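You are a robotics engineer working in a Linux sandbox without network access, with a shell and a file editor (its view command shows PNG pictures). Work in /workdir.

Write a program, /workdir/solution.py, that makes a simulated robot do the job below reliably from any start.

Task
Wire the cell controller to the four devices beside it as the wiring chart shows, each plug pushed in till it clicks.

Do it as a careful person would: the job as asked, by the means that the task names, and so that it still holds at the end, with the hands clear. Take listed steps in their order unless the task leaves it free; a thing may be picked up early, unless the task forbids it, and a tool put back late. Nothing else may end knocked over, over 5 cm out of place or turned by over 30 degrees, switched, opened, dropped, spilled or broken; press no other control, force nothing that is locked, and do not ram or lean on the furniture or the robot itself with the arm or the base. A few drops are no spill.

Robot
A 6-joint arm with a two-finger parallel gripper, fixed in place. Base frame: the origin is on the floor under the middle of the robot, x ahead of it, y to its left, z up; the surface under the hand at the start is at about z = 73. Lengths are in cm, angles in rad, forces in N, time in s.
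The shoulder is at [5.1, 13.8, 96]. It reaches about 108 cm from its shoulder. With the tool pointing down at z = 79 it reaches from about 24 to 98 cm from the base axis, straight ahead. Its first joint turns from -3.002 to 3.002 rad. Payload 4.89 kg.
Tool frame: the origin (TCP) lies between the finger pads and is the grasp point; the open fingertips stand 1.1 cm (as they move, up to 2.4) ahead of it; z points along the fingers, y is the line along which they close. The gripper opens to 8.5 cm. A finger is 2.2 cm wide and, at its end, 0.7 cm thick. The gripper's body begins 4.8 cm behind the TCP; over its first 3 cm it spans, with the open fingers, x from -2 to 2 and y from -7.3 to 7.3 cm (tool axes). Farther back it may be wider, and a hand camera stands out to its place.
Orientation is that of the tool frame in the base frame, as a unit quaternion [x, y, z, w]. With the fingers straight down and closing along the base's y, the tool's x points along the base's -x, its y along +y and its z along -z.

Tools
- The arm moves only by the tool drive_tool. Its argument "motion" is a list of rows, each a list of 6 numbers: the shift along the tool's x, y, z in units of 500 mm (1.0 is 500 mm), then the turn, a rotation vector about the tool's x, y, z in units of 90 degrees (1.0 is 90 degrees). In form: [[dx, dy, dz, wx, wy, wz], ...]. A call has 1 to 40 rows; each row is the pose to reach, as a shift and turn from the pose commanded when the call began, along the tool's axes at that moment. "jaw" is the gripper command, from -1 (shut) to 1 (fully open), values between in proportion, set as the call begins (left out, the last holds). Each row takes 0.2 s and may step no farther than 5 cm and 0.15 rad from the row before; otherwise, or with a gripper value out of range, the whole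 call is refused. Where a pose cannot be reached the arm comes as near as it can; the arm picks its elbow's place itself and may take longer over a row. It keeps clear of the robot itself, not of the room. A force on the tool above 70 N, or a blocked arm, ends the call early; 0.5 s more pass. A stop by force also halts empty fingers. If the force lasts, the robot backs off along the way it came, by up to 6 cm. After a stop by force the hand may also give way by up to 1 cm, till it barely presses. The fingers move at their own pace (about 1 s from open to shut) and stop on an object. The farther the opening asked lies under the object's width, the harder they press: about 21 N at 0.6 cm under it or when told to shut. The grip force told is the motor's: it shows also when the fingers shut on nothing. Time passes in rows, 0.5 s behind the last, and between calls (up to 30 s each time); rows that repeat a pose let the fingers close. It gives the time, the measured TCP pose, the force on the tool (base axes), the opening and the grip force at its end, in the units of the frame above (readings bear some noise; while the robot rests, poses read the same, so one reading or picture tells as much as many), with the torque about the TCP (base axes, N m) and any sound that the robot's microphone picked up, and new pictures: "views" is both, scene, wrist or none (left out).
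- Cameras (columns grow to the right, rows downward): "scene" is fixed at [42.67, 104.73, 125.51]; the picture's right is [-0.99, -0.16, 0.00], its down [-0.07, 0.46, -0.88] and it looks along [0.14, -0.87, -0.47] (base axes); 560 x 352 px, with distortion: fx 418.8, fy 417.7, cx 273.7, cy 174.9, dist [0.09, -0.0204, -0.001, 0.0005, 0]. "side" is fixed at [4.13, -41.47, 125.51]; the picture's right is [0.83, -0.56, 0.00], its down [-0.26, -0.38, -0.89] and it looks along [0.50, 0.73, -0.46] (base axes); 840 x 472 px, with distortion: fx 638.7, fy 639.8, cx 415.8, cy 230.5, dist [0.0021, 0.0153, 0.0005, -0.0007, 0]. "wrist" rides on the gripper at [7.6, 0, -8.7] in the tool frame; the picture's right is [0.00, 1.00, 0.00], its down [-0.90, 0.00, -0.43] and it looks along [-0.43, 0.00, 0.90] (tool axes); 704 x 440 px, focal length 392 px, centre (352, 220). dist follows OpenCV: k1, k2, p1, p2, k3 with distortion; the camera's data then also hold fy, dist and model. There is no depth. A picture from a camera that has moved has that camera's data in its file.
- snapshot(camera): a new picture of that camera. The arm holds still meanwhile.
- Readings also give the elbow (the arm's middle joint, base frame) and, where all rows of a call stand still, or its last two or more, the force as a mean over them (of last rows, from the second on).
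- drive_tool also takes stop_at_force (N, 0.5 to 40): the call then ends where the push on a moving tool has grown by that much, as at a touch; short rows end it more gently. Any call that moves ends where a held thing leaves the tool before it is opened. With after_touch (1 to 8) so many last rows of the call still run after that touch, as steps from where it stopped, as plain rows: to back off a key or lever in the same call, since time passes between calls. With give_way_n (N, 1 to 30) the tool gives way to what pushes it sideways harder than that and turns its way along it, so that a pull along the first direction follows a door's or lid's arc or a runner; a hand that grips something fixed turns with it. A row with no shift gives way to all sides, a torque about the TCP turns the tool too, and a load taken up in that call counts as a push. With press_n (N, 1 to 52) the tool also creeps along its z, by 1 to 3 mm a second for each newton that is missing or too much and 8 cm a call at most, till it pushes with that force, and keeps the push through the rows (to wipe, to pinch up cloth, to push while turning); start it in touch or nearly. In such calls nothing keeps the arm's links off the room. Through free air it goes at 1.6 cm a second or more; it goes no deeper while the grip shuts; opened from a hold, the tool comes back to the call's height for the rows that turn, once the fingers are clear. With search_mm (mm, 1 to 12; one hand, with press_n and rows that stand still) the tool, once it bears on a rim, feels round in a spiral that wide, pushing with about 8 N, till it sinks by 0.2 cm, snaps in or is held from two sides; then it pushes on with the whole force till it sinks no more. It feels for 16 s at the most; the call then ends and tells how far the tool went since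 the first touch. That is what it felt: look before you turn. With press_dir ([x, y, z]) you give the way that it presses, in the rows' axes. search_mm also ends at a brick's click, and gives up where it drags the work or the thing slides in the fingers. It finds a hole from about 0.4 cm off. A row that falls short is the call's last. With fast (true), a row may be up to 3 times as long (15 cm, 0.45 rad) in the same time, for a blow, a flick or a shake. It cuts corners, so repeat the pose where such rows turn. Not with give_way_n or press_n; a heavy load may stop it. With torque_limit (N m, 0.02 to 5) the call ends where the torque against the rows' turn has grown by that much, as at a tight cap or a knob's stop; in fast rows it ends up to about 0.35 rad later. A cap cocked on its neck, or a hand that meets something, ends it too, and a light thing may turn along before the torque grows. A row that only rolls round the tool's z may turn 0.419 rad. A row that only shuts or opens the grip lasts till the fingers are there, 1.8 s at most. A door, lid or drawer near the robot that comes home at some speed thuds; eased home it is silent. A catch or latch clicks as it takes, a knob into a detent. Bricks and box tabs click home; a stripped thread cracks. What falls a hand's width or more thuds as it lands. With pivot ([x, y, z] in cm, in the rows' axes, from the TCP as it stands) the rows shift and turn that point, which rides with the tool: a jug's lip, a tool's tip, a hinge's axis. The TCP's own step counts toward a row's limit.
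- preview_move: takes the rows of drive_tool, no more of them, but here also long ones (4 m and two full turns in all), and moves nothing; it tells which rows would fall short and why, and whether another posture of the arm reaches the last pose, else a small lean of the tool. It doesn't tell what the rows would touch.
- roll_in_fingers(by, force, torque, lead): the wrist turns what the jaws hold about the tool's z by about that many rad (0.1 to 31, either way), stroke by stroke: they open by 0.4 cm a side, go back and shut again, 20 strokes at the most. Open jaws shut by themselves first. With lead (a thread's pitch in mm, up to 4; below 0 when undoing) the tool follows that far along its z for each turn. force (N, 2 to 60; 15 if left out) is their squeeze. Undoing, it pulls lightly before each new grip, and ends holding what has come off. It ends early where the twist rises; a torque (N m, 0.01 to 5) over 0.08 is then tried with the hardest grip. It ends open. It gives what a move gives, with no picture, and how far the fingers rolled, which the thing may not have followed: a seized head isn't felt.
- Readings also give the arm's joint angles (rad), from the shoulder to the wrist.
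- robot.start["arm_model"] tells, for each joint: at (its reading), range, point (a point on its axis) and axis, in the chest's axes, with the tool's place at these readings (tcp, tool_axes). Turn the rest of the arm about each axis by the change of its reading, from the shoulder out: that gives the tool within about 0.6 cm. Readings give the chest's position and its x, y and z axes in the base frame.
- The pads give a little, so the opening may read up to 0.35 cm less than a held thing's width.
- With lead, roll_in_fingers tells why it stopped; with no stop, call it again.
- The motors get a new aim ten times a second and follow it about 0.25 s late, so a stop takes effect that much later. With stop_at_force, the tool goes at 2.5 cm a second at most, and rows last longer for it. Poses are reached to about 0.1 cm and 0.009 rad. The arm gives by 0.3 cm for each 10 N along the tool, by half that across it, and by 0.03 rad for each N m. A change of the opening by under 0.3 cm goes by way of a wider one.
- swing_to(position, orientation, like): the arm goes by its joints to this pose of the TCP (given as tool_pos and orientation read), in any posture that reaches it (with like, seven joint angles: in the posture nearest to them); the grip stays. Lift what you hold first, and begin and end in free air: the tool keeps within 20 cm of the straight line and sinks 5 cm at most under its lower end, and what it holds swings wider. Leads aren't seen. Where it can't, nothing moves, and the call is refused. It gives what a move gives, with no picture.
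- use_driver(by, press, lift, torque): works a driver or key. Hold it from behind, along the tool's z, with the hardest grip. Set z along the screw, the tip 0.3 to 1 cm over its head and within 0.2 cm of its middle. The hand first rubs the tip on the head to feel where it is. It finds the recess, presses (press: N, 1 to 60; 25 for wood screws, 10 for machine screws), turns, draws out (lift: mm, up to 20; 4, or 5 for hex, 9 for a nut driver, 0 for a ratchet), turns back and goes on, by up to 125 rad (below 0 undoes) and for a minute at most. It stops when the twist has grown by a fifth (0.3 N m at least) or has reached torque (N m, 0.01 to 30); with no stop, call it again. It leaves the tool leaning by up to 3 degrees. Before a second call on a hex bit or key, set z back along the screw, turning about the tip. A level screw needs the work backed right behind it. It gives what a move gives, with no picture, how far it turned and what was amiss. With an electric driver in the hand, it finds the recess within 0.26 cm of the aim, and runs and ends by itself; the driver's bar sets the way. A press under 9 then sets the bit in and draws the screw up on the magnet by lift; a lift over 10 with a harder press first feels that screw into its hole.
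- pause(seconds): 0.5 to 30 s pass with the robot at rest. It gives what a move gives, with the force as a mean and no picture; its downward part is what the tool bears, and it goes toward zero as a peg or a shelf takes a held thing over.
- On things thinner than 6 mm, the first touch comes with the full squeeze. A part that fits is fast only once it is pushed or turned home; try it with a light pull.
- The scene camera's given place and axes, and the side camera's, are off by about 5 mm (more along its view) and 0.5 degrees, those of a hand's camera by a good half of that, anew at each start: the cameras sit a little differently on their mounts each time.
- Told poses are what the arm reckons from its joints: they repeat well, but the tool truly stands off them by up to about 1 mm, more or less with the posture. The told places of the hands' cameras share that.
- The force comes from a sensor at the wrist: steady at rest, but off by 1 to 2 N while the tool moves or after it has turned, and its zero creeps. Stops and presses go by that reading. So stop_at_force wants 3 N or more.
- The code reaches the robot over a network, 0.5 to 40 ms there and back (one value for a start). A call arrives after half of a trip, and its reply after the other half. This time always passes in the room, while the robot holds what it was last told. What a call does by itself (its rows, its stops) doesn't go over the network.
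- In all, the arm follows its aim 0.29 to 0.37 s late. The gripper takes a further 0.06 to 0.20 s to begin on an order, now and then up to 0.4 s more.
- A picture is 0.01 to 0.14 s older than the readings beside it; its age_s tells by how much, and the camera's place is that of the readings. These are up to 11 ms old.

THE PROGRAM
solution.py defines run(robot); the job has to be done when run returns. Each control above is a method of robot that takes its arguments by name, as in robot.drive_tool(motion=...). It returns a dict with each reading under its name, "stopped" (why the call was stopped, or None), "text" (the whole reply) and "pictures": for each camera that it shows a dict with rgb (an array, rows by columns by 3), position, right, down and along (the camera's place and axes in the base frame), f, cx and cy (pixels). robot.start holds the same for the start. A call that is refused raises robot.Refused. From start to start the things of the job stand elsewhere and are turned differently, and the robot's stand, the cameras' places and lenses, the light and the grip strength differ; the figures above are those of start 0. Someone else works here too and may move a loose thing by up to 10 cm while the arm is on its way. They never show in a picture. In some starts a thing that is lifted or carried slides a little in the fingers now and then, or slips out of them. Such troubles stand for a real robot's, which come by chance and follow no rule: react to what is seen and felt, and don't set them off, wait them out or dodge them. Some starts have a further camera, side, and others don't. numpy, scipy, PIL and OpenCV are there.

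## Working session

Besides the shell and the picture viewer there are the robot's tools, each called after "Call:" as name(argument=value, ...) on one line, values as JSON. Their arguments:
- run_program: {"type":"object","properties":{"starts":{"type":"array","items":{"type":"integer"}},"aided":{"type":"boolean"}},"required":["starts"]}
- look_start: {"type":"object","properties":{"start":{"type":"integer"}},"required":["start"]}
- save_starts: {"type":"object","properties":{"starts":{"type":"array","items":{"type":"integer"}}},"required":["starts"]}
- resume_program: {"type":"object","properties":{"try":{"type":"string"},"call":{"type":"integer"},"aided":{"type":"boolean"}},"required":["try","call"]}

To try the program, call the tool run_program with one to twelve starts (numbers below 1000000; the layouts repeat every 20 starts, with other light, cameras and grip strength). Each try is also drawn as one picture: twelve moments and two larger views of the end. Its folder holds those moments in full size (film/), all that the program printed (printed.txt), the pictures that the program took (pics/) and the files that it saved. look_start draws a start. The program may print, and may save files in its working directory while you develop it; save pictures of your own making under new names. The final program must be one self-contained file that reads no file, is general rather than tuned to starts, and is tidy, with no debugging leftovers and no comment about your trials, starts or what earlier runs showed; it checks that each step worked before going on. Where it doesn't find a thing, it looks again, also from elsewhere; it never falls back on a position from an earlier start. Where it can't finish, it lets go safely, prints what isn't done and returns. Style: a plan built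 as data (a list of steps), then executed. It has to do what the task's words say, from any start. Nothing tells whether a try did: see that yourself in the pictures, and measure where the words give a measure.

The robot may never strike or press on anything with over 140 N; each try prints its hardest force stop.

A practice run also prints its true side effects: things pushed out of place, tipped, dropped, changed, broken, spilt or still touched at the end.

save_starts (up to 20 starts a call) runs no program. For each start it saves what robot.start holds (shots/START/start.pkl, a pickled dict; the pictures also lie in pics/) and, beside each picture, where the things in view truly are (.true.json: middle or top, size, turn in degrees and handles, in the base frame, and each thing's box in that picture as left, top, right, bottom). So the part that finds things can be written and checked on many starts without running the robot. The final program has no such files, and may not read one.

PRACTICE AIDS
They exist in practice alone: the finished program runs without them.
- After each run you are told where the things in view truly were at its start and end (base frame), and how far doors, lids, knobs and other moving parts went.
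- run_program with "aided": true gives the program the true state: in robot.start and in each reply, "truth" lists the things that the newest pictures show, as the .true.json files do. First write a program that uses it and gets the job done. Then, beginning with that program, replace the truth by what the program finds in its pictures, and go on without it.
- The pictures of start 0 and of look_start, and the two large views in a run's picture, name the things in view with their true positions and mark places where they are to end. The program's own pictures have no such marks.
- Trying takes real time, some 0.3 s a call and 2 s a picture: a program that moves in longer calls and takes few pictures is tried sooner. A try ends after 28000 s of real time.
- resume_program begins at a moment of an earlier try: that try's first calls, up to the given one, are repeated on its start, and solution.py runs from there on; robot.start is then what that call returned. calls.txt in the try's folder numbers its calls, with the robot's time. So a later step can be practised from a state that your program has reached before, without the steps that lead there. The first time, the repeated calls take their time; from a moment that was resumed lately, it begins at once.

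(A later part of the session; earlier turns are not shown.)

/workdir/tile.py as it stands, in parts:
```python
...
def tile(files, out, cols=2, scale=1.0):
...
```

Call:
run_program(starts=[135,128,120,121,123,125,129,137,138,139,126,127])

```text
start 135: the program ran to its end; ended at 33 s after 12 calls; force stops 0; side effects: none; picture: runs/025_start135/film.png
truly, at the start (base frame, cm): blue lead middle [42.6, 46.1, 73.4]; blue plug middle [55.3, 47.4, 73.7], turned -87.0 degrees; blue plug middle [52.5, 43.4, 73.7], turned -85.0 degrees; green lead middle [42.4, 50.9, 73.4]; green plug middle [50.5, 59.3, 73.7], turned -55.0 degrees; green plug middle [53.1, 55.7, 73.7], turned -55.0 degrees; red lead middle [47.9, 38.0, 73.3]; red plug middle [59.3, 36.5, 73.7], turned -109.0 degrees; red plug middle [57.9, 32.3, 73.7], turned -109.0 degrees; orange lead middle [39.3, 20.8, 73.4]; orange plug middle [50.7, 18.8, 73.7], turned -111.0 degrees; orange plug middle [49.0, 14.5, 73.7], turned -111.0 degrees; black lead middle [46.0, 21.6, 73.9]; black plug middle [56.7, 25.9, 73.7], turned -78.0 degrees; black plug middle [57.6, 21.6, 73.7], turned -78.0 degrees; purple lead middle [34.6, -2.9, 73.3]
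truly, at the end (base frame, cm): blue lead middle [42.6, 46.1, 73.4]; blue plug middle [55.3, 47.4, 73.7], turned -87.0 degrees; blue plug middle [52.5, 43.4, 73.7], turned -85.0 degrees; green lead middle [42.4, 50.9, 73.4]; green plug middle [50.5, 59.3, 73.7], turned -55.0 degrees; green plug middle [53.1, 55.7, 73.7], turned -55.0 degrees; red lead middle [47.9, 38.0, 73.3]; red plug middle [59.3, 36.5, 73.7], turned -109.0 degrees; red plug middle [57.9, 32.3, 73.7], turned -109.0 degrees; orange lead middle [39.3, 20.8, 73.4]; orange plug middle [50.7, 18.8, 73.7], turned -111.0 degrees; orange plug middle [49.0, 14.5, 73.7], turned -111.0 degrees; black lead middle [46.0, 21.6, 73.9]; black plug middle [56.7, 25.9, 73.7], turned -78.0 degrees; black plug middle [57.6, 21.6, 73.7], turned -78.0 degrees; purple lead middle [34.6, -2.9, 73.3]
12 ! the controller and the devices were not found
not done: the blue lead in code reader DATA
not done: the blue lead in controller 1
not done: the green lead in controller 2
not done: the red lead in controller 3
not done: the orange lead in controller 4
not done: the black lead in controller 5
not done: the purple lead in controller 6
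not done: the yellow lead in controller 7
not done: the yellow lead in door monitor SIGNAL
not done: the green lead in shaker driver DATA
not done: the red lead in shaker driver POWER
not done: the purple lead in valve block CLAMP
not done: the orange lead in valve block POWER
not done: the black lead in valve block VENT
END real 40 calls 12 {}

start 128: the program ran to its end; ended at 1145 s after 429 calls; force stops 0; side effects: none; picture: runs/025_start128/film.png
truly, at the start (base frame, cm): blue lead middle [41.5, 34.7, 73.3]; blue plug middle [52.9, 37.3, 73.7], turned -88.0 degrees; blue plug middle [53.1, 32.9, 73.7], turned -88.0 degrees; green lead middle [48.1, 45.0, 73.3]; green plug middle [59.7, 45.2, 73.7], turned -100.0 degrees; green plug middle [59.0, 40.9, 73.7], turned -100.0 degrees; red lead middle [45.4, 24.4, 73.6]; red plug middle [56.5, 27.9, 73.7], turned -83.0 degrees; red plug middle [56.7, 22.7, 73.7], turned -87.0 degrees; orange lead middle [48.2, 4.8, 73.3]; orange plug middle [59.6, 6.2, 73.7], turned -94.0 degrees; orange plug middle [59.3, 1.8, 73.7], turned -94.0 degrees; black lead middle [48.3, 21.7, 73.4]; black plug middle [59.3, 18.0, 73.7], turned -120.0 degrees; black plug middle [57.2, 14.1, 73.7], turned -117.0 degrees; purple lead middle [42.6, -11.6, 73.3]
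truly, at the end (base frame, cm): blue lead middle [55.6, 37.4, 74.3]; blue plug middle [65.3, 49.0, 75.8], turned -90.0 degrees; blue plug middle [65.3, 25.7, 75.8], turned -90.0 degrees; green lead middle [54.3, 29.2, 74.2]; green plug middle [65.3, 34.8, 75.8], turned -90.0 degrees; green plug middle [65.3, 22.3, 75.8], turned -90.0 degrees; red lead middle [55.1, 29.2, 74.6]; red plug middle [65.1, 39.2, 75.8], turned -90.0 degrees; red plug middle [65.1, 18.9, 75.8], turned -90.0 degrees; orange lead middle [54.9, 6.9, 74.5]; orange plug middle [65.1, 15.5, 75.8], turned -90.0 degrees; orange plug middle [65.1, -3.2, 75.7], turned -90.0 degrees; black lead middle [55.8, 0.4, 74.5]; black plug middle [65.3, 12.1, 75.8], turned -90.0 degrees; black plug middle [65.3, -10.8, 75.8], turned -90.0 degrees; purple lead middle [54.4, 0.9, 74.8]
209 ! the red plug lies where the fingers can't get at it
END real 1432 calls 429 {'connect': 16, 'free': 4, 'check': 1}

start 120: the program ran to its end; ended at 1333 s after 498 calls; force stops 0; side effects: none; picture: runs/025_start120/film.png
truly, at the start (base frame, cm): blue lead middle [41.9, 46.2, 73.3]; blue plug middle [52.4, 51.3, 73.7], turned -75.0 degrees; blue plug middle [53.5, 47.0, 73.7], turned -75.0 degrees; green lead middle [52.9, 55.1, 73.3]; green plug middle [63.1, 51.5, 73.7], turned -106.0 degrees; green plug middle [61.8, 47.3, 73.7], turned -106.0 degrees; red lead middle [44.5, 39.5, 73.3]; red plug middle [55.7, 42.3, 73.7], turned -87.0 degrees; red plug middle [55.9, 37.9, 73.7], turned -87.0 degrees; orange lead middle [52.2, 25.7, 73.4]; orange plug middle [63.5, 24.1, 73.7], turned -107.0 degrees; orange plug middle [62.2, 19.9, 73.7], turned -109.0 degrees; black lead middle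 [48.3, 32.2, 73.4]; black plug middle [60.0, 33.4, 73.7], turned -94.0 degrees; black plug middle [59.5, 29.2, 73.7], turned -94.0 degrees; purple lead middle [52.4, -7.8, 73.3]
truly, at the end (base frame, cm): blue lead middle [55.6, 52.4, 74.5]; blue plug middle [65.3, 64.0, 75.8], turned -90.0 degrees; blue plug middle [65.3, 40.7, 75.8], turned -90.0 degrees; green lead middle [56.5, 46.8, 75.5]; green plug middle [65.3, 37.3, 75.9], turned -90.0 degrees; green plug middle [65.3, 49.8, 75.8], turned -90.0 degrees; red lead middle [55.0, 44.1, 74.5]; red plug middle [65.1, 54.2, 75.8], turned -89.0 degrees; red plug middle [65.1, 33.9, 75.8], turned -90.0 degrees; orange lead middle [54.8, 21.0, 74.3]; orange plug middle [65.1, 30.5, 75.8], turned -90.0 degrees; orange plug middle [65.1, 11.8, 75.8], turned -90.0 degrees; black lead middle [55.5, 15.3, 74.9]; black plug middle [65.3, 27.1, 75.8], turned -90.0 degrees; black plug middle [65.3, 4.2, 75.8], turned -90.0 degrees; purple lead middle [54.5, 15.9, 74.3]
191 ! the fingers shut to 1.89 cm at the black lead
END real 1593 calls 498 {'connect': 20, 'free': 3, 'unplug': 1, 'check': 1}

start 121: the program ran to its end; ended at 1192 s after 443 calls; force stops 0; side effects: none; picture: runs/025_start121/film.png
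truly, at the start (base frame, cm): blue lead middle [62.6, 39.1, 73.4]; blue plug middle [71.1, 47.1, 73.7], turned -57.0 degrees; blue plug middle [73.4, 43.4, 73.7], turned -58.0 degrees; green lead middle [52.3, 50.5, 73.3]; green plug middle [64.0, 50.3, 73.7], turned -102.0 degrees; green plug middle [63.1, 46.0, 73.7], turned -102.0 degrees; red lead middle [58.2, 34.6, 73.3]; red plug middle [69.3, 37.5, 73.7], turned -86.0 degrees; red plug middle [69.6, 33.1, 73.7], turned -87.0 degrees; orange lead middle [61.4, 10.8, 73.3]; orange plug middle [71.2, 16.4, 73.7], turned -67.0 degrees; orange plug middle [72.9, 12.4, 73.7], turned -67.0 degrees; black lead middle [59.4, 24.5, 73.3]; black plug middle [70.5, 27.9, 73.7], turned -84.0 degrees; black plug middle [71.0, 23.5, 73.7], turned -84.0 degrees; purple lead middle [50.9, -2.0, 73.3]
truly, at the end (base frame, cm): blue lead middle [65.6, 47.3, 74.4]; blue plug middle [75.3, 59.0, 75.8], turned -90.0 degrees; blue plug middle [75.3, 35.7, 75.8], turned -90.0 degrees; green lead middle [64.2, 38.6, 74.4]; green plug middle [75.3, 44.8, 75.8], turned -90.0 degrees; green plug middle [75.3, 32.3, 75.8], turned -90.0 degrees; red lead middle [65.0, 39.2, 74.7]; red plug middle [75.1, 49.2, 75.8], turned -90.0 degrees; red plug middle [75.1, 28.9, 75.8], turned -90.0 degrees; orange lead middle [64.9, 16.6, 74.3]; orange plug middle [75.1, 25.5, 75.8], turned -90.0 degrees; orange plug middle [75.1, 6.8, 75.8], turned -90.0 degrees; black lead middle [65.6, 10.7, 74.4]; black plug middle [75.3, 22.1, 75.8], turned -90.0 degrees; black plug middle [75.3, -0.8, 75.8], turned -90.0 degrees; purple lead middle [64.8, 11.7, 74.5]
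64 ! the yellow plug did not click into controller 7
END real 1465 calls 443 {'connect': 15, 'free': 4, 'check': 1}

start 123: the program ran to its end; ended at 1008 s after 380 calls; force stops 0; side effects: none; picture: runs/025_start123/film.png
truly, at the start (base frame, cm): blue lead middle [49.8, 44.5, 73.3]; blue plug middle [58.3, 52.5, 73.7], turned -57.0 degrees; blue plug middle [60.7, 48.8, 73.7], turned -57.0 degrees; green lead middle [50.0, 64.7, 73.3]; green plug middle [61.6, 63.4, 73.7], turned -107.0 degrees; green plug middle [60.3, 59.2, 73.7], turned -107.0 degrees; red lead middle [51.1, 36.6, 73.3]; red plug middle [61.4, 41.6, 73.7], turned -75.0 degrees; red plug middle [62.5, 37.4, 73.7], turned -75.0 degrees; orange lead middle [49.7, 24.1, 73.3]; orange plug middle [61.0, 23.6, 73.7], turned -101.0 degrees; orange plug middle [60.5, 20.0, 73.7], turned -100.0 degrees; black lead middle [48.5, 30.4, 73.4]; black plug middle [60.2, 32.7, 73.7], turned -84.0 degrees; black plug middle [59.6, 28.9, 73.7], turned -85.0 degrees; purple lead middle [40.9, 0.5, 73.3]
truly, at the end (base frame, cm): blue lead middle [55.5, 52.1, 75.0]; blue plug middle [65.3, 64.0, 75.8], turned -90.0 degrees; blue plug middle [65.2, 40.7, 75.7], turned -90.0 degrees; green lead middle [54.2, 43.6, 74.4]; green plug middle [65.3, 49.8, 75.8], turned -90.0 degrees; green plug middle [65.3, 37.3, 75.8], turned -90.0 degrees; red lead middle [55.1, 44.1, 74.3]; red plug middle [65.1, 54.2, 75.8], turned -90.0 degrees; red plug middle [65.1, 33.9, 75.8], turned -90.0 degrees; orange lead middle [54.8, 21.1, 74.4]; orange plug middle [65.1, 30.5, 75.8], turned -90.0 degrees; orange plug middle [65.1, 11.8, 75.8], turned -90.0 degrees; black lead middle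 [55.6, 15.6, 74.4]; black plug middle [65.3, 27.1, 75.8], turned -89.0 degrees; black plug middle [65.3, 4.2, 75.8], turned -90.0 degrees; purple lead middle [54.4, 15.9, 74.6]
END real 1189 calls 380 {'connect': 14, 'free': 3, 'check': 1}

start 125: the program ran to its end; ended at 1193 s after 455 calls; force stops 0; side effects: none; picture: runs/025_start125/film.png
truly, at the start (base frame, cm): blue lead middle [41.5, 49.4, 73.4]; blue plug middle [53.0, 52.8, 73.7], turned -82.0 degrees; blue plug middle [52.8, 48.6, 73.7], turned -81.0 degrees; green lead middle [51.1, 53.8, 73.3]; green plug middle [62.7, 53.8, 73.7], turned -101.0 degrees; green plug middle [61.9, 49.4, 73.7], turned -101.0 degrees; red lead middle [47.4, 43.7, 73.5]; red plug middle [58.7, 44.6, 73.7], turned -94.0 degrees; red plug middle [58.4, 40.2, 73.7], turned -95.0 degrees; orange lead middle [48.0, 19.6, 73.3]; orange plug middle [58.5, 24.3, 73.7], turned -77.0 degrees; orange plug middle [59.5, 20.1, 73.7], turned -77.0 degrees; black lead middle [50.9, 29.8, 73.3]; black plug middle [61.2, 35.4, 73.7], turned -73.0 degrees; black plug middle [62.5, 31.2, 73.7], turned -73.0 degrees; purple lead middle [53.0, -9.4, 73.3]
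truly, at the end (base frame, cm): blue lead middle [55.6, 52.4, 74.4]; blue plug middle [65.3, 64.0, 75.8], turned -89.0 degrees; blue plug middle [65.3, 40.7, 75.8], turned -90.0 degrees; green lead middle [54.2, 43.7, 74.5]; green plug middle [65.3, 49.8, 75.9], turned -90.0 degrees; green plug middle [65.3, 37.3, 75.8], turned -90.0 degrees; red lead middle [55.0, 44.2, 74.4]; red plug middle [65.1, 54.2, 75.8], turned -90.0 degrees; red plug middle [65.1, 33.9, 75.8], turned -90.0 degrees; orange lead middle [54.8, 21.1, 74.3]; orange plug middle [65.1, 30.5, 75.8], turned -90.0 degrees; orange plug middle [65.1, 11.8, 75.8], turned -90.0 degrees; black lead middle [55.5, 15.8, 74.4]; black plug middle [65.3, 27.1, 75.8], turned -90.0 degrees; black plug middle [65.3, 4.2, 75.8], turned -91.0 degrees; purple lead middle [54.4, 15.9, 74.5]
62 ! the red plug lies where the fingers can't get at it
116 ! the fingers shut to 0.00 cm at the red lead
295 ! the green lead is caught
END real 1461 calls 455 {'connect': 17, 'free': 4, 'check': 1}

start 129: the program ran to its end; ended at 975 s after 378 calls; force stops 0; side effects: none; picture: runs/025_start129/film.png
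truly, at the start (base frame, cm): blue lead middle [36.8, 39.3, 73.3]; blue plug middle [45.8, 46.7, 73.7], turned -62.0 degrees; blue plug middle [47.9, 42.8, 73.7], turned -62.0 degrees; green lead middle [40.6, 53.3, 73.3]; green plug middle [50.6, 59.2, 73.7], turned -70.0 degrees; green plug middle [52.1, 55.1, 73.7], turned -70.0 degrees; red lead middle [43.8, 35.2, 73.4]; red plug middle [55.0, 38.0, 73.7], turned -82.0 degrees; red plug middle [55.1, 34.2, 73.7], turned -84.0 degrees; orange lead middle [37.8, 22.0, 73.3]; orange plug middle [49.1, 19.8, 73.7], turned -112.0 degrees; orange plug middle [47.4, 15.7, 73.7], turned -112.0 degrees; black lead middle [45.9, 27.3, 73.3]; black plug middle [57.4, 25.6, 73.7], turned -106.0 degrees; black plug middle [56.1, 21.4, 73.7], turned -110.0 degrees; purple lead middle [40.9, -1.4, 73.4]
truly, at the end (base frame, cm): blue lead middle [50.7, 47.3, 74.5]; blue plug middle [60.3, 59.0, 75.7], turned -90.0 degrees; blue plug middle [60.3, 35.7, 75.8], turned -90.0 degrees; green lead middle [49.2, 38.7, 74.4]; green plug middle [60.3, 44.8, 75.8], turned -90.0 degrees; green plug middle [60.3, 32.3, 75.8], turned -90.0 degrees; red lead middle [50.1, 39.1, 74.3]; red plug middle [60.1, 49.2, 75.8], turned -90.0 degrees; red plug middle [60.1, 28.9, 75.8], turned -90.0 degrees; orange lead middle [49.8, 16.2, 74.3]; orange plug middle [60.1, 25.5, 75.8], turned -89.0 degrees; orange plug middle [60.1, 6.8, 75.8], turned -91.0 degrees; black lead middle [50.6, 10.6, 74.4]; black plug middle [60.3, 22.1, 75.8], turned -90.0 degrees; black plug middle [60.3, -0.8, 75.8], turned -91.0 degrees; purple lead middle [49.5, 11.1, 74.6]
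END real 1157 calls 378 {'connect': 14, 'free': 3, 'check': 1}

start 137: the program ran to its end; ended at 1007 s after 379 calls; force stops 0; side effects: none; picture: runs/025_start137/film.png
truly, at the start (base frame, cm): blue lead middle [48.8, 53.7, 73.3]; blue plug middle [60.3, 55.8, 73.7], turned -91.0 degrees; blue plug middle [60.2, 51.4, 73.7], turned -91.0 degrees; green lead middle [44.4, 70.0, 73.3]; green plug middle [55.9, 67.9, 73.7], turned -111.0 degrees; green plug middle [54.3, 63.8, 73.7], turned -111.0 degrees; red lead middle [45.2, 44.3, 73.3]; red plug middle [56.2, 47.6, 73.7], turned -84.0 degrees; red plug middle [56.6, 43.2, 73.7], turned -84.0 degrees; orange lead middle [47.4, 19.0, 73.3]; orange plug middle [55.9, 26.7, 73.7], turned -59.0 degrees; orange plug middle [58.2, 23.0, 73.7], turned -59.0 degrees; black lead middle [51.5, 33.1, 73.3]; black plug middle [62.8, 36.2, 73.7], turned -86.0 degrees; black plug middle [63.1, 31.8, 73.7], turned -86.0 degrees; purple lead middle [41.0, 8.3, 73.3]
truly, at the end (base frame, cm): blue lead middle [55.6, 56.9, 75.1]; blue plug middle [65.3, 69.0, 75.8], turned -90.0 degrees; blue plug middle [65.3, 45.7, 75.8], turned -90.0 degrees; green lead middle [54.2, 48.7, 74.4]; green plug middle [65.3, 54.8, 75.8], turned -90.0 degrees; green plug middle [65.3, 42.3, 75.8], turned -90.0 degrees; red lead middle [55.1, 49.1, 74.3]; red plug middle [65.1, 59.2, 75.8], turned -90.0 degrees; red plug middle [65.1, 38.9, 75.8], turned -90.0 degrees; orange lead middle [54.9, 26.2, 74.2]; orange plug middle [65.1, 35.5, 75.8], turned -90.0 degrees; orange plug middle [65.1, 16.8, 75.8], turned -90.0 degrees; black lead middle [55.6, 20.7, 74.4]; black plug middle [65.3, 32.1, 75.8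], turned -90.0 degrees; black plug middle [65.3, 9.2, 75.8], turned -90.0 degrees; purple lead middle [54.7, 21.6, 74.7]
END real 1196 calls 379 {'connect': 14, 'free': 3, 'check': 1}

start 138: the program ran to its end; ended at 1012 s after 387 calls; force stops 0; side effects: none; picture: runs/025_start138/film.png
truly, at the start (base frame, cm): blue lead middle [56.0, 51.6, 73.3]; blue plug middle [67.7, 51.1, 73.7], turned -103.0 degrees; blue plug middle [66.7, 46.8, 73.7], turned -103.0 degrees; green lead middle [65.1, 58.4, 73.3]; green plug middle [74.9, 64.6, 73.7], turned -68.0 degrees; green plug middle [76.5, 60.5, 73.7], turned -68.0 degrees; red lead middle [58.3, 39.2, 73.3]; red plug middle [69.7, 40.2, 73.7], turned -96.0 degrees; red plug middle [69.3, 35.8, 73.7], turned -96.0 degrees; orange lead middle [65.1, 19.0, 73.4]; orange plug middle [75.4, 24.4, 73.7], turned -74.0 degrees; orange plug middle [76.4, 20.1, 73.7], turned -75.0 degrees; black lead middle [65.6, 29.8, 73.3]; black plug middle [76.9, 32.5, 73.7], turned -88.0 degrees; black plug middle [77.1, 28.1, 73.7], turned -88.0 degrees; purple lead middle [63.2, -1.2, 73.3]
truly, at the end (base frame, cm): blue lead middle [70.6, 52.4, 74.3]; blue plug middle [80.3, 64.0, 75.8], turned -90.0 degrees; blue plug middle [80.3, 40.7, 75.8], turned -90.0 degrees; green lead middle [69.3, 44.1, 74.5]; green plug middle [80.3, 49.8, 75.8], turned -90.0 degrees; green plug middle [80.3, 37.3, 75.8], turned -90.0 degrees; red lead middle [70.0, 44.1, 74.4]; red plug middle [80.1, 54.2, 75.8], turned -89.0 degrees; red plug middle [80.1, 33.9, 75.8], turned -90.0 degrees; orange lead middle [69.8, 21.2, 74.4]; orange plug middle [80.1, 30.5, 75.8], turned -90.0 degrees; orange plug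 middle [80.1, 11.8, 75.8], turned -91.0 degrees; black lead middle [70.5, 15.4, 74.6]; black plug middle [80.3, 27.1, 75.8], turned -89.0 degrees; black plug middle [80.3, 4.2, 75.8], turned -90.0 degrees; purple lead middle [69.5, 15.9, 74.4]
END real 1233 calls 387 {'connect': 14, 'free': 3, 'check': 1}

start 139: the program ran to its end; ended at 1032 s after 383 calls; force stops 0; side effects: none; picture: runs/025_start139/film.png
truly, at the start (base frame, cm): blue lead middle [77.8, 0.1, 73.3]; blue plug middle [88.0, -5.4, 73.7], turned -128.0 degrees; blue plug middle [85.4, -8.9, 73.7], turned -133.0 degrees; green lead middle [83.8, 7.2, 73.3]; green plug middle [93.6, 0.9, 73.7], turned -134.0 degrees; green plug middle [90.5, -2.3, 73.7], turned -134.0 degrees; red lead middle [70.4, -2.1, 73.4]; red plug middle [76.5, -12.0, 73.7], turned -156.0 degrees; red plug middle [72.5, -13.3, 73.7], turned -164.0 degrees; orange lead middle [52.5, -22.2, 73.3]; orange plug middle [63.0, -26.7, 73.7], turned -124.0 degrees; orange plug middle [60.6, -30.3, 73.7], turned -124.0 degrees; black lead middle [64.4, -15.7, 73.3]; black plug middle [75.1, -20.5, 73.7], turned -126.0 degrees; black plug middle [72.5, -24.1, 73.7], turned -126.0 degrees; purple lead middle [46.2, -33.4, 73.3]
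truly, at the end (base frame, cm): blue lead middle [82.8, -2.8, 75.0]; blue plug middle [98.5, -0.9, 75.8], turned -135.0 degrees; blue plug middle [82.0, -17.4, 75.8], turned -135.0 degrees; green lead middle [76.2, -7.6, 75.2]; green plug middle [88.4, -10.9, 75.9], turned -135.0 degrees; green plug middle [79.6, -19.7, 75.9], turned -136.0 degrees; red lead middle [76.9, -7.9, 75.1]; red plug middle [91.4, -7.7, 75.8], turned -134.0 degrees; red plug middle [77.0, -21.9, 75.9], turned -136.0 degrees; orange lead middle [60.9, -23.8, 74.3]; orange plug middle [74.7, -24.4, 75.8], turned -136.0 degrees; orange plug middle [61.5, -37.7, 75.8], turned -135.0 degrees; black lead middle [57.2, -28.3, 74.8]; black plug middle [72.4, -27.0, 75.8], turned -135.0 degrees; black plug middle [56.2, -43.2, 75.8], turned -135.0 degrees; purple lead middle [55.9, -28.8, 74.4]
END real 1204 calls 383 {'connect': 14, 'free': 3, 'check': 1}

start 126: the program ran to its end; ended at 1061 s after 402 calls; force stops 0; side effects: none; picture: runs/025_start126/film.png
truly, at the start (base frame, cm): blue lead middle [40.1, 50.9, 73.3]; blue plug middle [51.6, 50.6, 73.7], turned -101.0 degrees; blue plug middle [51.1, 46.4, 73.7], turned -103.0 degrees; green lead middle [48.3, 56.9, 73.3]; green plug middle [58.0, 63.3, 73.7], turned -67.0 degrees; green plug middle [59.7, 59.3, 73.7], turned -68.0 degrees; red lead middle [47.9, 40.0, 73.3]; red plug middle [59.4, 40.9, 73.7], turned -97.0 degrees; red plug middle [58.9, 36.5, 73.7], turned -97.0 degrees; orange lead middle [52.2, 18.6, 73.3]; orange plug middle [61.3, 22.7, 73.7], turned -54.0 degrees; orange plug middle [63.9, 19.2, 73.7], turned -54.0 degrees; black lead middle [48.3, 28.9, 73.3]; black plug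 middle [59.6, 31.8, 73.7], turned -87.0 degrees; black plug middle [59.8, 27.4, 73.7], turned -87.0 degrees; purple lead middle [46.7, -3.5, 73.3]
truly, at the end (base frame, cm): blue lead middle [55.6, 52.4, 74.4]; blue plug middle [65.3, 64.0, 75.8], turned -90.0 degrees; blue plug middle [65.3, 40.7, 75.8], turned -90.0 degrees; green lead middle [54.3, 43.2, 74.7]; green plug middle [65.3, 49.8, 75.8], turned -90.0 degrees; green plug middle [65.3, 37.3, 75.8], turned -90.0 degrees; red lead middle [55.0, 44.0, 74.4]; red plug middle [65.1, 54.2, 75.8], turned -90.0 degrees; red plug middle [65.1, 33.9, 75.8], turned -90.0 degrees; orange lead middle [55.1, 22.3, 74.2]; orange plug middle [65.1, 30.5, 75.8], turned -89.0 degrees; orange plug middle [65.1, 11.8, 75.8], turned -90.0 degrees; black lead middle [55.5, 15.8, 74.6]; black plug middle [65.3, 27.1, 75.8], turned -90.0 degrees; black plug middle [65.3, 4.2, 75.8], turned -90.0 degrees; purple lead middle [54.6, 15.9, 75.1]
END real 1276 calls 402 {'connect': 14, 'free': 4, 'check': 1}

start 127: the program ran to its end; ended at 1028 s after 380 calls; force stops 0; side effects: none; picture: runs/025_start127/film.png
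truly, at the start (base frame, cm): blue lead middle [62.2, 40.6, 73.3]; blue plug middle [73.9, 40.6, 73.7], turned -101.0 degrees; blue plug middle [73.1, 36.3, 73.7], turned -101.0 degrees; green lead middle [56.3, 47.9, 73.3]; green plug middle [65.4, 55.1, 73.7], turned -61.0 degrees; green plug middle [67.5, 51.2, 73.7], turned -63.0 degrees; red lead middle [56.4, 32.7, 73.3]; red plug middle [67.7, 31.0, 73.7], turned -110.0 degrees; red plug middle [66.2, 26.8, 73.7], turned -110.0 degrees; orange lead middle [53.5, 7.4, 73.3]; orange plug middle [63.2, 13.6, 73.7], turned -69.0 degrees; orange plug middle [64.8, 9.5, 73.7], turned -69.0 degrees; black lead middle [62.3, 19.1, 73.3]; black plug middle [73.7, 21.6, 73.7], turned -89.0 degrees; black plug middle [73.8, 17.2, 73.7], turned -89.0 degrees; purple lead middle [53.7, -10.2, 73.3]
truly, at the end (base frame, cm): blue lead middle [65.5, 42.3, 74.7]; blue plug middle [75.3, 54.0, 75.8], turned -90.0 degrees; blue plug middle [75.3, 30.7, 75.8], turned -90.0 degrees; green lead middle [64.2, 33.6, 74.4]; green plug middle [75.3, 39.8, 75.8], turned -90.0 degrees; green plug middle [75.3, 27.3, 75.8], turned -90.0 degrees; red lead middle [65.0, 34.1, 74.3]; red plug middle [75.1, 44.2, 75.8], turned -90.0 degrees; red plug middle [75.1, 23.9, 75.8], turned -90.0 degrees; orange lead middle [64.8, 11.1, 74.3]; orange plug middle [75.1, 20.5, 75.8], turned -90.0 degrees; orange plug middle [75.1, 1.8, 75.8], turned -90.0 degrees; black lead middle [65.5, 5.8, 74.4]; black plug middle [75.3, 17.1, 75.8], turned -90.0 degrees; black plug middle [75.3, -5.8, 75.8], turned -90.0 degrees; purple lead middle [64.4, 5.8, 74.9]
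END real 1207 calls 380 {'connect': 14, 'free': 3, 'check': 1}
```

```bash
cd /workdir; cat src/20_coarse.py src/25_row.py; cat t_surv.py; python - <<'EOF'
import glob
from tile import tile
fs=sorted(glob.glob('runs/025_start135/pics/*.png')); print([f[22:] for f in fs]); tile(fs,'v/a.png',4,0.55)
EOF
```

```text
def guess_rows(view):
    """Rough places of the row, best first, from the blue valve block and the yellow door monitor
    beside it: (score, middle of the valve block's face on the table, yaw)."""
    masks = view.colours()

    def blobs(mask, least, most):
        mask = cv2.morphologyEx(mask.astype(np.uint8), cv2.MORPH_CLOSE, np.ones((3, 3), np.uint8))
        mask = cv2.morphologyEx(mask, cv2.MORPH_OPEN, np.ones((7, 7), np.uint8))
        count, labels, stats, centres = cv2.connectedComponentsWithStats(mask)
        for k in range(1, count):
            place = view.hit(centres[k], UP * (TABLE_Z + 3.6))
            depth = view.depth(place)
            area = stats[k, cv2.CC_STAT_AREA] * (depth / view.focal[0]) ** 2
            if 10 < depth < 200 and least < area < most and np.hypot(*place[:2]) < 125:
                blob = (labels == k).astype(np.uint8)
                ring = cv2.dilate(blob, np.ones((15, 15), np.uint8)) > cv2.dilate(blob, np.ones((5, 5), np.uint8))
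                yield place, area, masks["table"][ring].mean()

    guesses = []
    for (blue, blue_area, blue_table), (yellow, yellow_area, yellow_table) in itertools.product(
            blobs(masks["blue"], 25, 220), list(blobs(masks["yellow"], 20, 150))):
        left = blue - yellow
        yaw = np.arctan2(-left[0], left[1])
        if 9 < np.linalg.norm(left) < 19 and heading(yaw) @ blue > 0:
            face = blue - 3.3 * heading(yaw)
            score = (blue_table + yellow_table) * min(blue_area / 100, 1) * min(yellow_area / 65, 1)
            guesses.append((score, np.array([face[0], face[1], TABLE_Z]), yaw))
    return sorted(guesses, key=lambda g: -g[0])


# ---------------------------------------------------------------- the row of housings

@dataclass
class Row:
    origin: np.ndarray
    yaw: float
    offsets: dict       # housing -> y of its middle

    @property
    def axes(self):
        return turn("z", self.yaw)

    def world(self, local):
        return np.asarray(local, float) @ self.axes.T + self.origin

    def local(self, world):
        return (np.asarray(world, float) - self.origin) @ self.axes

    def socket(self, housing, name):
        return self.world([0.0, self.offsets[housing] + socket_offsets(housing)[name], SOCKET_HEIGHT])

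    def sockets(self):
        return [(housing, name) for housing in self.offsets for name in HOUSINGS[housing][4]]


def socket_offsets(housing):
    pitch, names = HOUSINGS[housing][3:]
    return {name: pitch * ((len(names) - 1) / 2 - k) for k, name in enumerate(names)}


def socket_layers(u, v, kind, blur):
    """What a socket's picture is made of, over the plane of its face: hole, bezel and its outline."""
    radius = np.hypot(u, v)
    a, b = HOLE[kind]
    hole = np.maximum(np.abs(u) - a, np.abs(v) - b) if kind == "data" else radius - a
    return np.stack([0.5 - 0.5 * np.tanh(hole / blur),
                     0.5 - 0.5 * np.tanh((radius - BEZEL_RADIUS) / blur),
                     np.exp(-((radius - BEZEL_RADIUS) / (1.3 * blur)) ** 2)], -1)


def spot_sockets(view, middle, yaw):
    """Sockets on a face that lies roughly through `middle`: (point, kind, score)."""
    scale, reach = 11, 13
    left = heading(yaw + np.pi / 2)
    u, v = np.meshgrid(np.arange(-45, 45, 1 / scale), np.arange(-8, 8, 1 / scale))
    points = middle + u[..., None] * left + v[..., None] * UP
    face = view.sample(view.rgb.astype(np.float32), points)
    ku, kv = np.meshgrid(*[np.arange(-reach, reach + 1) / scale] * 2)
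    window = np.hypot(ku, kv) < 1.2

    def weigh(image, weights):
        kernel = np.zeros(window.shape, np.float32)
        kernel[window] = weights
        return cv2.filter2D(image, -1, kernel)

    mean = weigh(face, 1 / window.sum())
    spread = (weigh(face ** 2, 1.0) - window.sum() * mean ** 2).sum(-1) + 40 * window.sum()
    scores = []
    for kind in HOLE:
        layers = socket_layers(ku[window], kv[window], kind, 0.09)
        basis, mix = np.linalg.qr(layers - layers.mean(0))
        parts = np.stack([weigh(face, b) for b in basis.T], -1)
        hole = (parts @ np.linalg.inv(mix)[0]).mean(-1)
        scores.append(np.where(hole < -0.25 * mean.mean(-1), (parts ** 2).sum((-1, -2)) / spread, 0))
    best = np.max(scores, 0).astype(np.float32) * view.inside(points, 14)
    peaks = (best > 0.55) & (best == cv2.dilate(best, np.ones((21, 21), np.uint8)))
    return [(view.hit(view.project(points[i, j]), UP * (TABLE_Z + SOCKET_HEIGHT)),
             list(HOLE)[np.argmax([s[i, j] for s in scores])], best[i, j]) for i, j in zip(*np.nonzero(peaks))]


def straighten(spots, valve, yaw):
    """The valve block's place and the row's yaw, moved onto the line that most spotted sockets lie on."""
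    points = np.array([s[0] for s in spots])
    best = 3.0, valve, yaw
    for a, b in itertools.combinations(points, 2):
        left = unit(b - a) * np.sign((b - a) @ heading(yaw + np.pi / 2))
        if np.linalg.norm(b - a) < 10 or left @ heading(yaw + np.pi / 2) < np.cos(deg(20)):
            continue
        ahead = np.cross(left, UP)
        support = np.sum(np.clip(1 - ((points - a) @ ahead / 0.8) ** 2, 0, 1) * [s[2] for s in spots])
        if support > best[0]:
            best = support, valve + ((a - valve) @ ahead) * ahead, np.arctan2(ahead[1], ahead[0])
    return best[1:]


def match_row(spots, valve, yaw):
    """Lays the housings' socket patterns on spotted sockets, outward from the valve block."""
    left = heading(yaw + np.pi / 2)
    spots = [spot for spot in spots if abs((spot[0] - valve) @ heading(yaw)) < 0.9]
    if len(spots) < 8:
        return None
    along, kinds = np.array([(s[0] - valve) @ left for s in spots]), np.array([s[1] for s in spots])

    def place(housing, low, high):
        places = np.arange(low, high, 0.05)
        fits = np.array([np.max(np.exp(-((places[:, None] + offset - along) / 0.45) ** 2)
                                * np.where(kinds == HOUSINGS[housing][4][name], 1.0, 0.6), 1)
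                         for name, offset in socket_offsets(housing).items()]).mean(0)
        return places[np.argmax(fits)] if fits.max() > 0.55 else None

    offsets = {"valve block": place("valve block", -9, 9)}
    for housing, beside, side in (("door monitor", "valve block", -1), ("controller", "valve block", 1),
                                  ("shaker driver", "controller", 1), ("code reader", "shaker driver", 1)):
        if offsets[beside] is None:
            return None
        touching = offsets[beside] + side * (HOUSINGS[housing][0] + HOUSINGS[beside][0]) / 2
        offsets[housing] = place(housing, *sorted((touching, touching + side * 9)))
    if None in offsets.values():
        return None
    return Row(valve + offsets["controller"] * left, yaw, {h: offsets[h] - offsets["controller"] for h in HOUSINGS})


def centre_socket(view, point, yaw, kind, hidden=None, reach=0.6):
    """The pixel of the socket's middle near `point`, or None if no socket shows there."""
    if not view.inside(point, 1.0 * view.focal[0] / view.depth(point)):
        return None
    size = view.depth(point) / view.focal[0]
    span = int((1.3 + reach) / size)
    pixels = np.stack(np.meshgrid(*[np.arange(-span, span + 1)] * 2), -1).reshape(-1, 2)
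    pixels = pixels + np.round(view.project(point)).astype(int)
    pixels = pixels[np.all((pixels >= 0) & (pixels < view.rgb.shape[1::-1]), 1)]
    if hidden is not None:
        pixels = pixels[~hidden[pixels[:, 1], pixels[:, 0]]]
    frame = np.stack([heading(yaw + np.pi / 2), UP], 1)
    plane = (view.hit(pixels, point, heading(yaw)) - point) @ frame
    colour = view.rgb[pixels[:, 1], pixels[:, 0]].astype(float)

    def solve(x, chosen):
        u, v = (plane[chosen] - x[:2]).T
        layers = np.c_[socket_layers(u, v, kind, abs(x[2]) + 0.01), np.ones(len(u)), u, v]
        weights = np.linalg.lstsq(layers, colour[chosen], rcond=None)[0]
        return layers @ weights - colour[chosen], weights

    def around(x):
        return np.linalg.norm(plane - x[:2], axis=1) < 1.15

    def misfit(x):
        chosen = around(x)
        if chosen.sum() < 0.5 / size ** 2:
            return 1.0
        rest, weights = solve(x, chosen)
        return np.sum(rest ** 2) / (np.sum(colour[chosen].var(0) + 20) * chosen.sum()) if weights[0].sum() < 0 else 1.0

    grid = np.arange(-reach, reach + 0.01, 0.2)
    x = min((np.array([u, v, 0.14]) for u in grid for v in grid), key=misfit)
    if misfit(x) > 0.7:
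        return None
    for _ in range(2):
        chosen = around(x)
        x = least_squares(lambda x: solve(x, chosen)[0].ravel(), x, x_scale=0.05, max_nfev=12).x
    return view.project(point + frame @ x[:2]) if misfit(x) < 0.2 and np.abs(x[:2]).max() < reach + 0.2 else None


def adjust_row(row, views, reach):
    """Fits the row and the camera's true place on its mount to the sockets in the views.
    Gives the row, the mount and how many good sightings each housing has."""
    sightings = []
    for view in views:
        for housing, name in row.sockets():
            pixel = centre_socket(view, row.socket(housing, name), row.yaw, HOUSINGS[housing][4][name], reach=reach)
            if pixel is not None:
                sightings.append((view, housing, name, pixel))
    devices = [h for h in HOUSINGS if h != "controller"]

    def unpack(x):
        return Row(x[6:9], x[9], {h: x[10 + devices.index(h)] if h in devices else 0.0 for h in HOUSINGS})

    def errors(x):
        for view in views:
            view.set_mount(x[:6])
        trial = unpack(x)
        return np.array([view.project(trial.socket(h, n)) - pixel for view, h, n, pixel in sightings]).reshape(-1, 2)

    first = np.r_[np.zeros(6), row.origin[:2], TABLE_Z, row.yaw, [row.offsets[h] for h in devices]]
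    doubt = np.r_[[0.2] * 3, [0.004] * 3, 5, 5, 0.15, 0.2, [5] * len(devices)]
    x = least_squares(lambda x: np.r_[errors(x).ravel() / 0.4, (x - first) / doubt], first,
                      x_scale=doubt, loss="soft_l1").x
    good = np.linalg.norm(errors(x), axis=1) < 2
    return unpack(x), x[:6], {h: sum(ok and s[1] == h for ok, s in zip(good, sightings)) for h in HOUSINGS}


from devv import *
import sys
for s in sys.argv[1:]:
    d=glob.glob(f'runs/*_start{s}')[-1]; vs=[M.View(load(f)) for f in sorted(glob.glob(d+'/pics/000_*.png'))]
    G=sorted((g for v in vs for g in M.guess_rows(v)),key=lambda g:-g[0])[:2]
    print(s,[(round(g[0],2),g[1].round(1),round(np.degrees(g[2]))) for g in G])
    _,valve,yaw=G[0]; spots=[]
    for f,al in zip(sorted(glob.glob(d+'/pics/*_wrist.png'))[1:4],(8,42,25)):
        sp=M.spot_sockets(M.View(load(f)),valve+al*M.heading(yaw+np.pi/2)+2.8*M.UP,yaw); spots+=sp
        print('  ',[(round(float((p-valve)@M.heading(yaw)),1),round(float((p-valve)@M.heading(yaw+np.pi/2)),1),k[0],round(float(c),2)) for p,k,c in sorted(sp,key=lambda q:q[0][1])], M.match_row(spots,valve,yaw) is not None)
['/000_scene.png', '/000_side.png', '/000_wrist.png', '/001_wrist.png', '/002_wrist.png', '/004_wrist.png', '/005_wrist.png', '/006_wrist.png', '/008_wrist.png', '/009_wrist.png', '/010_wrist.png', '/012_wrist.png', '/013_wrist.png', '/015_wrist.png', '/016_wrist.png']
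```

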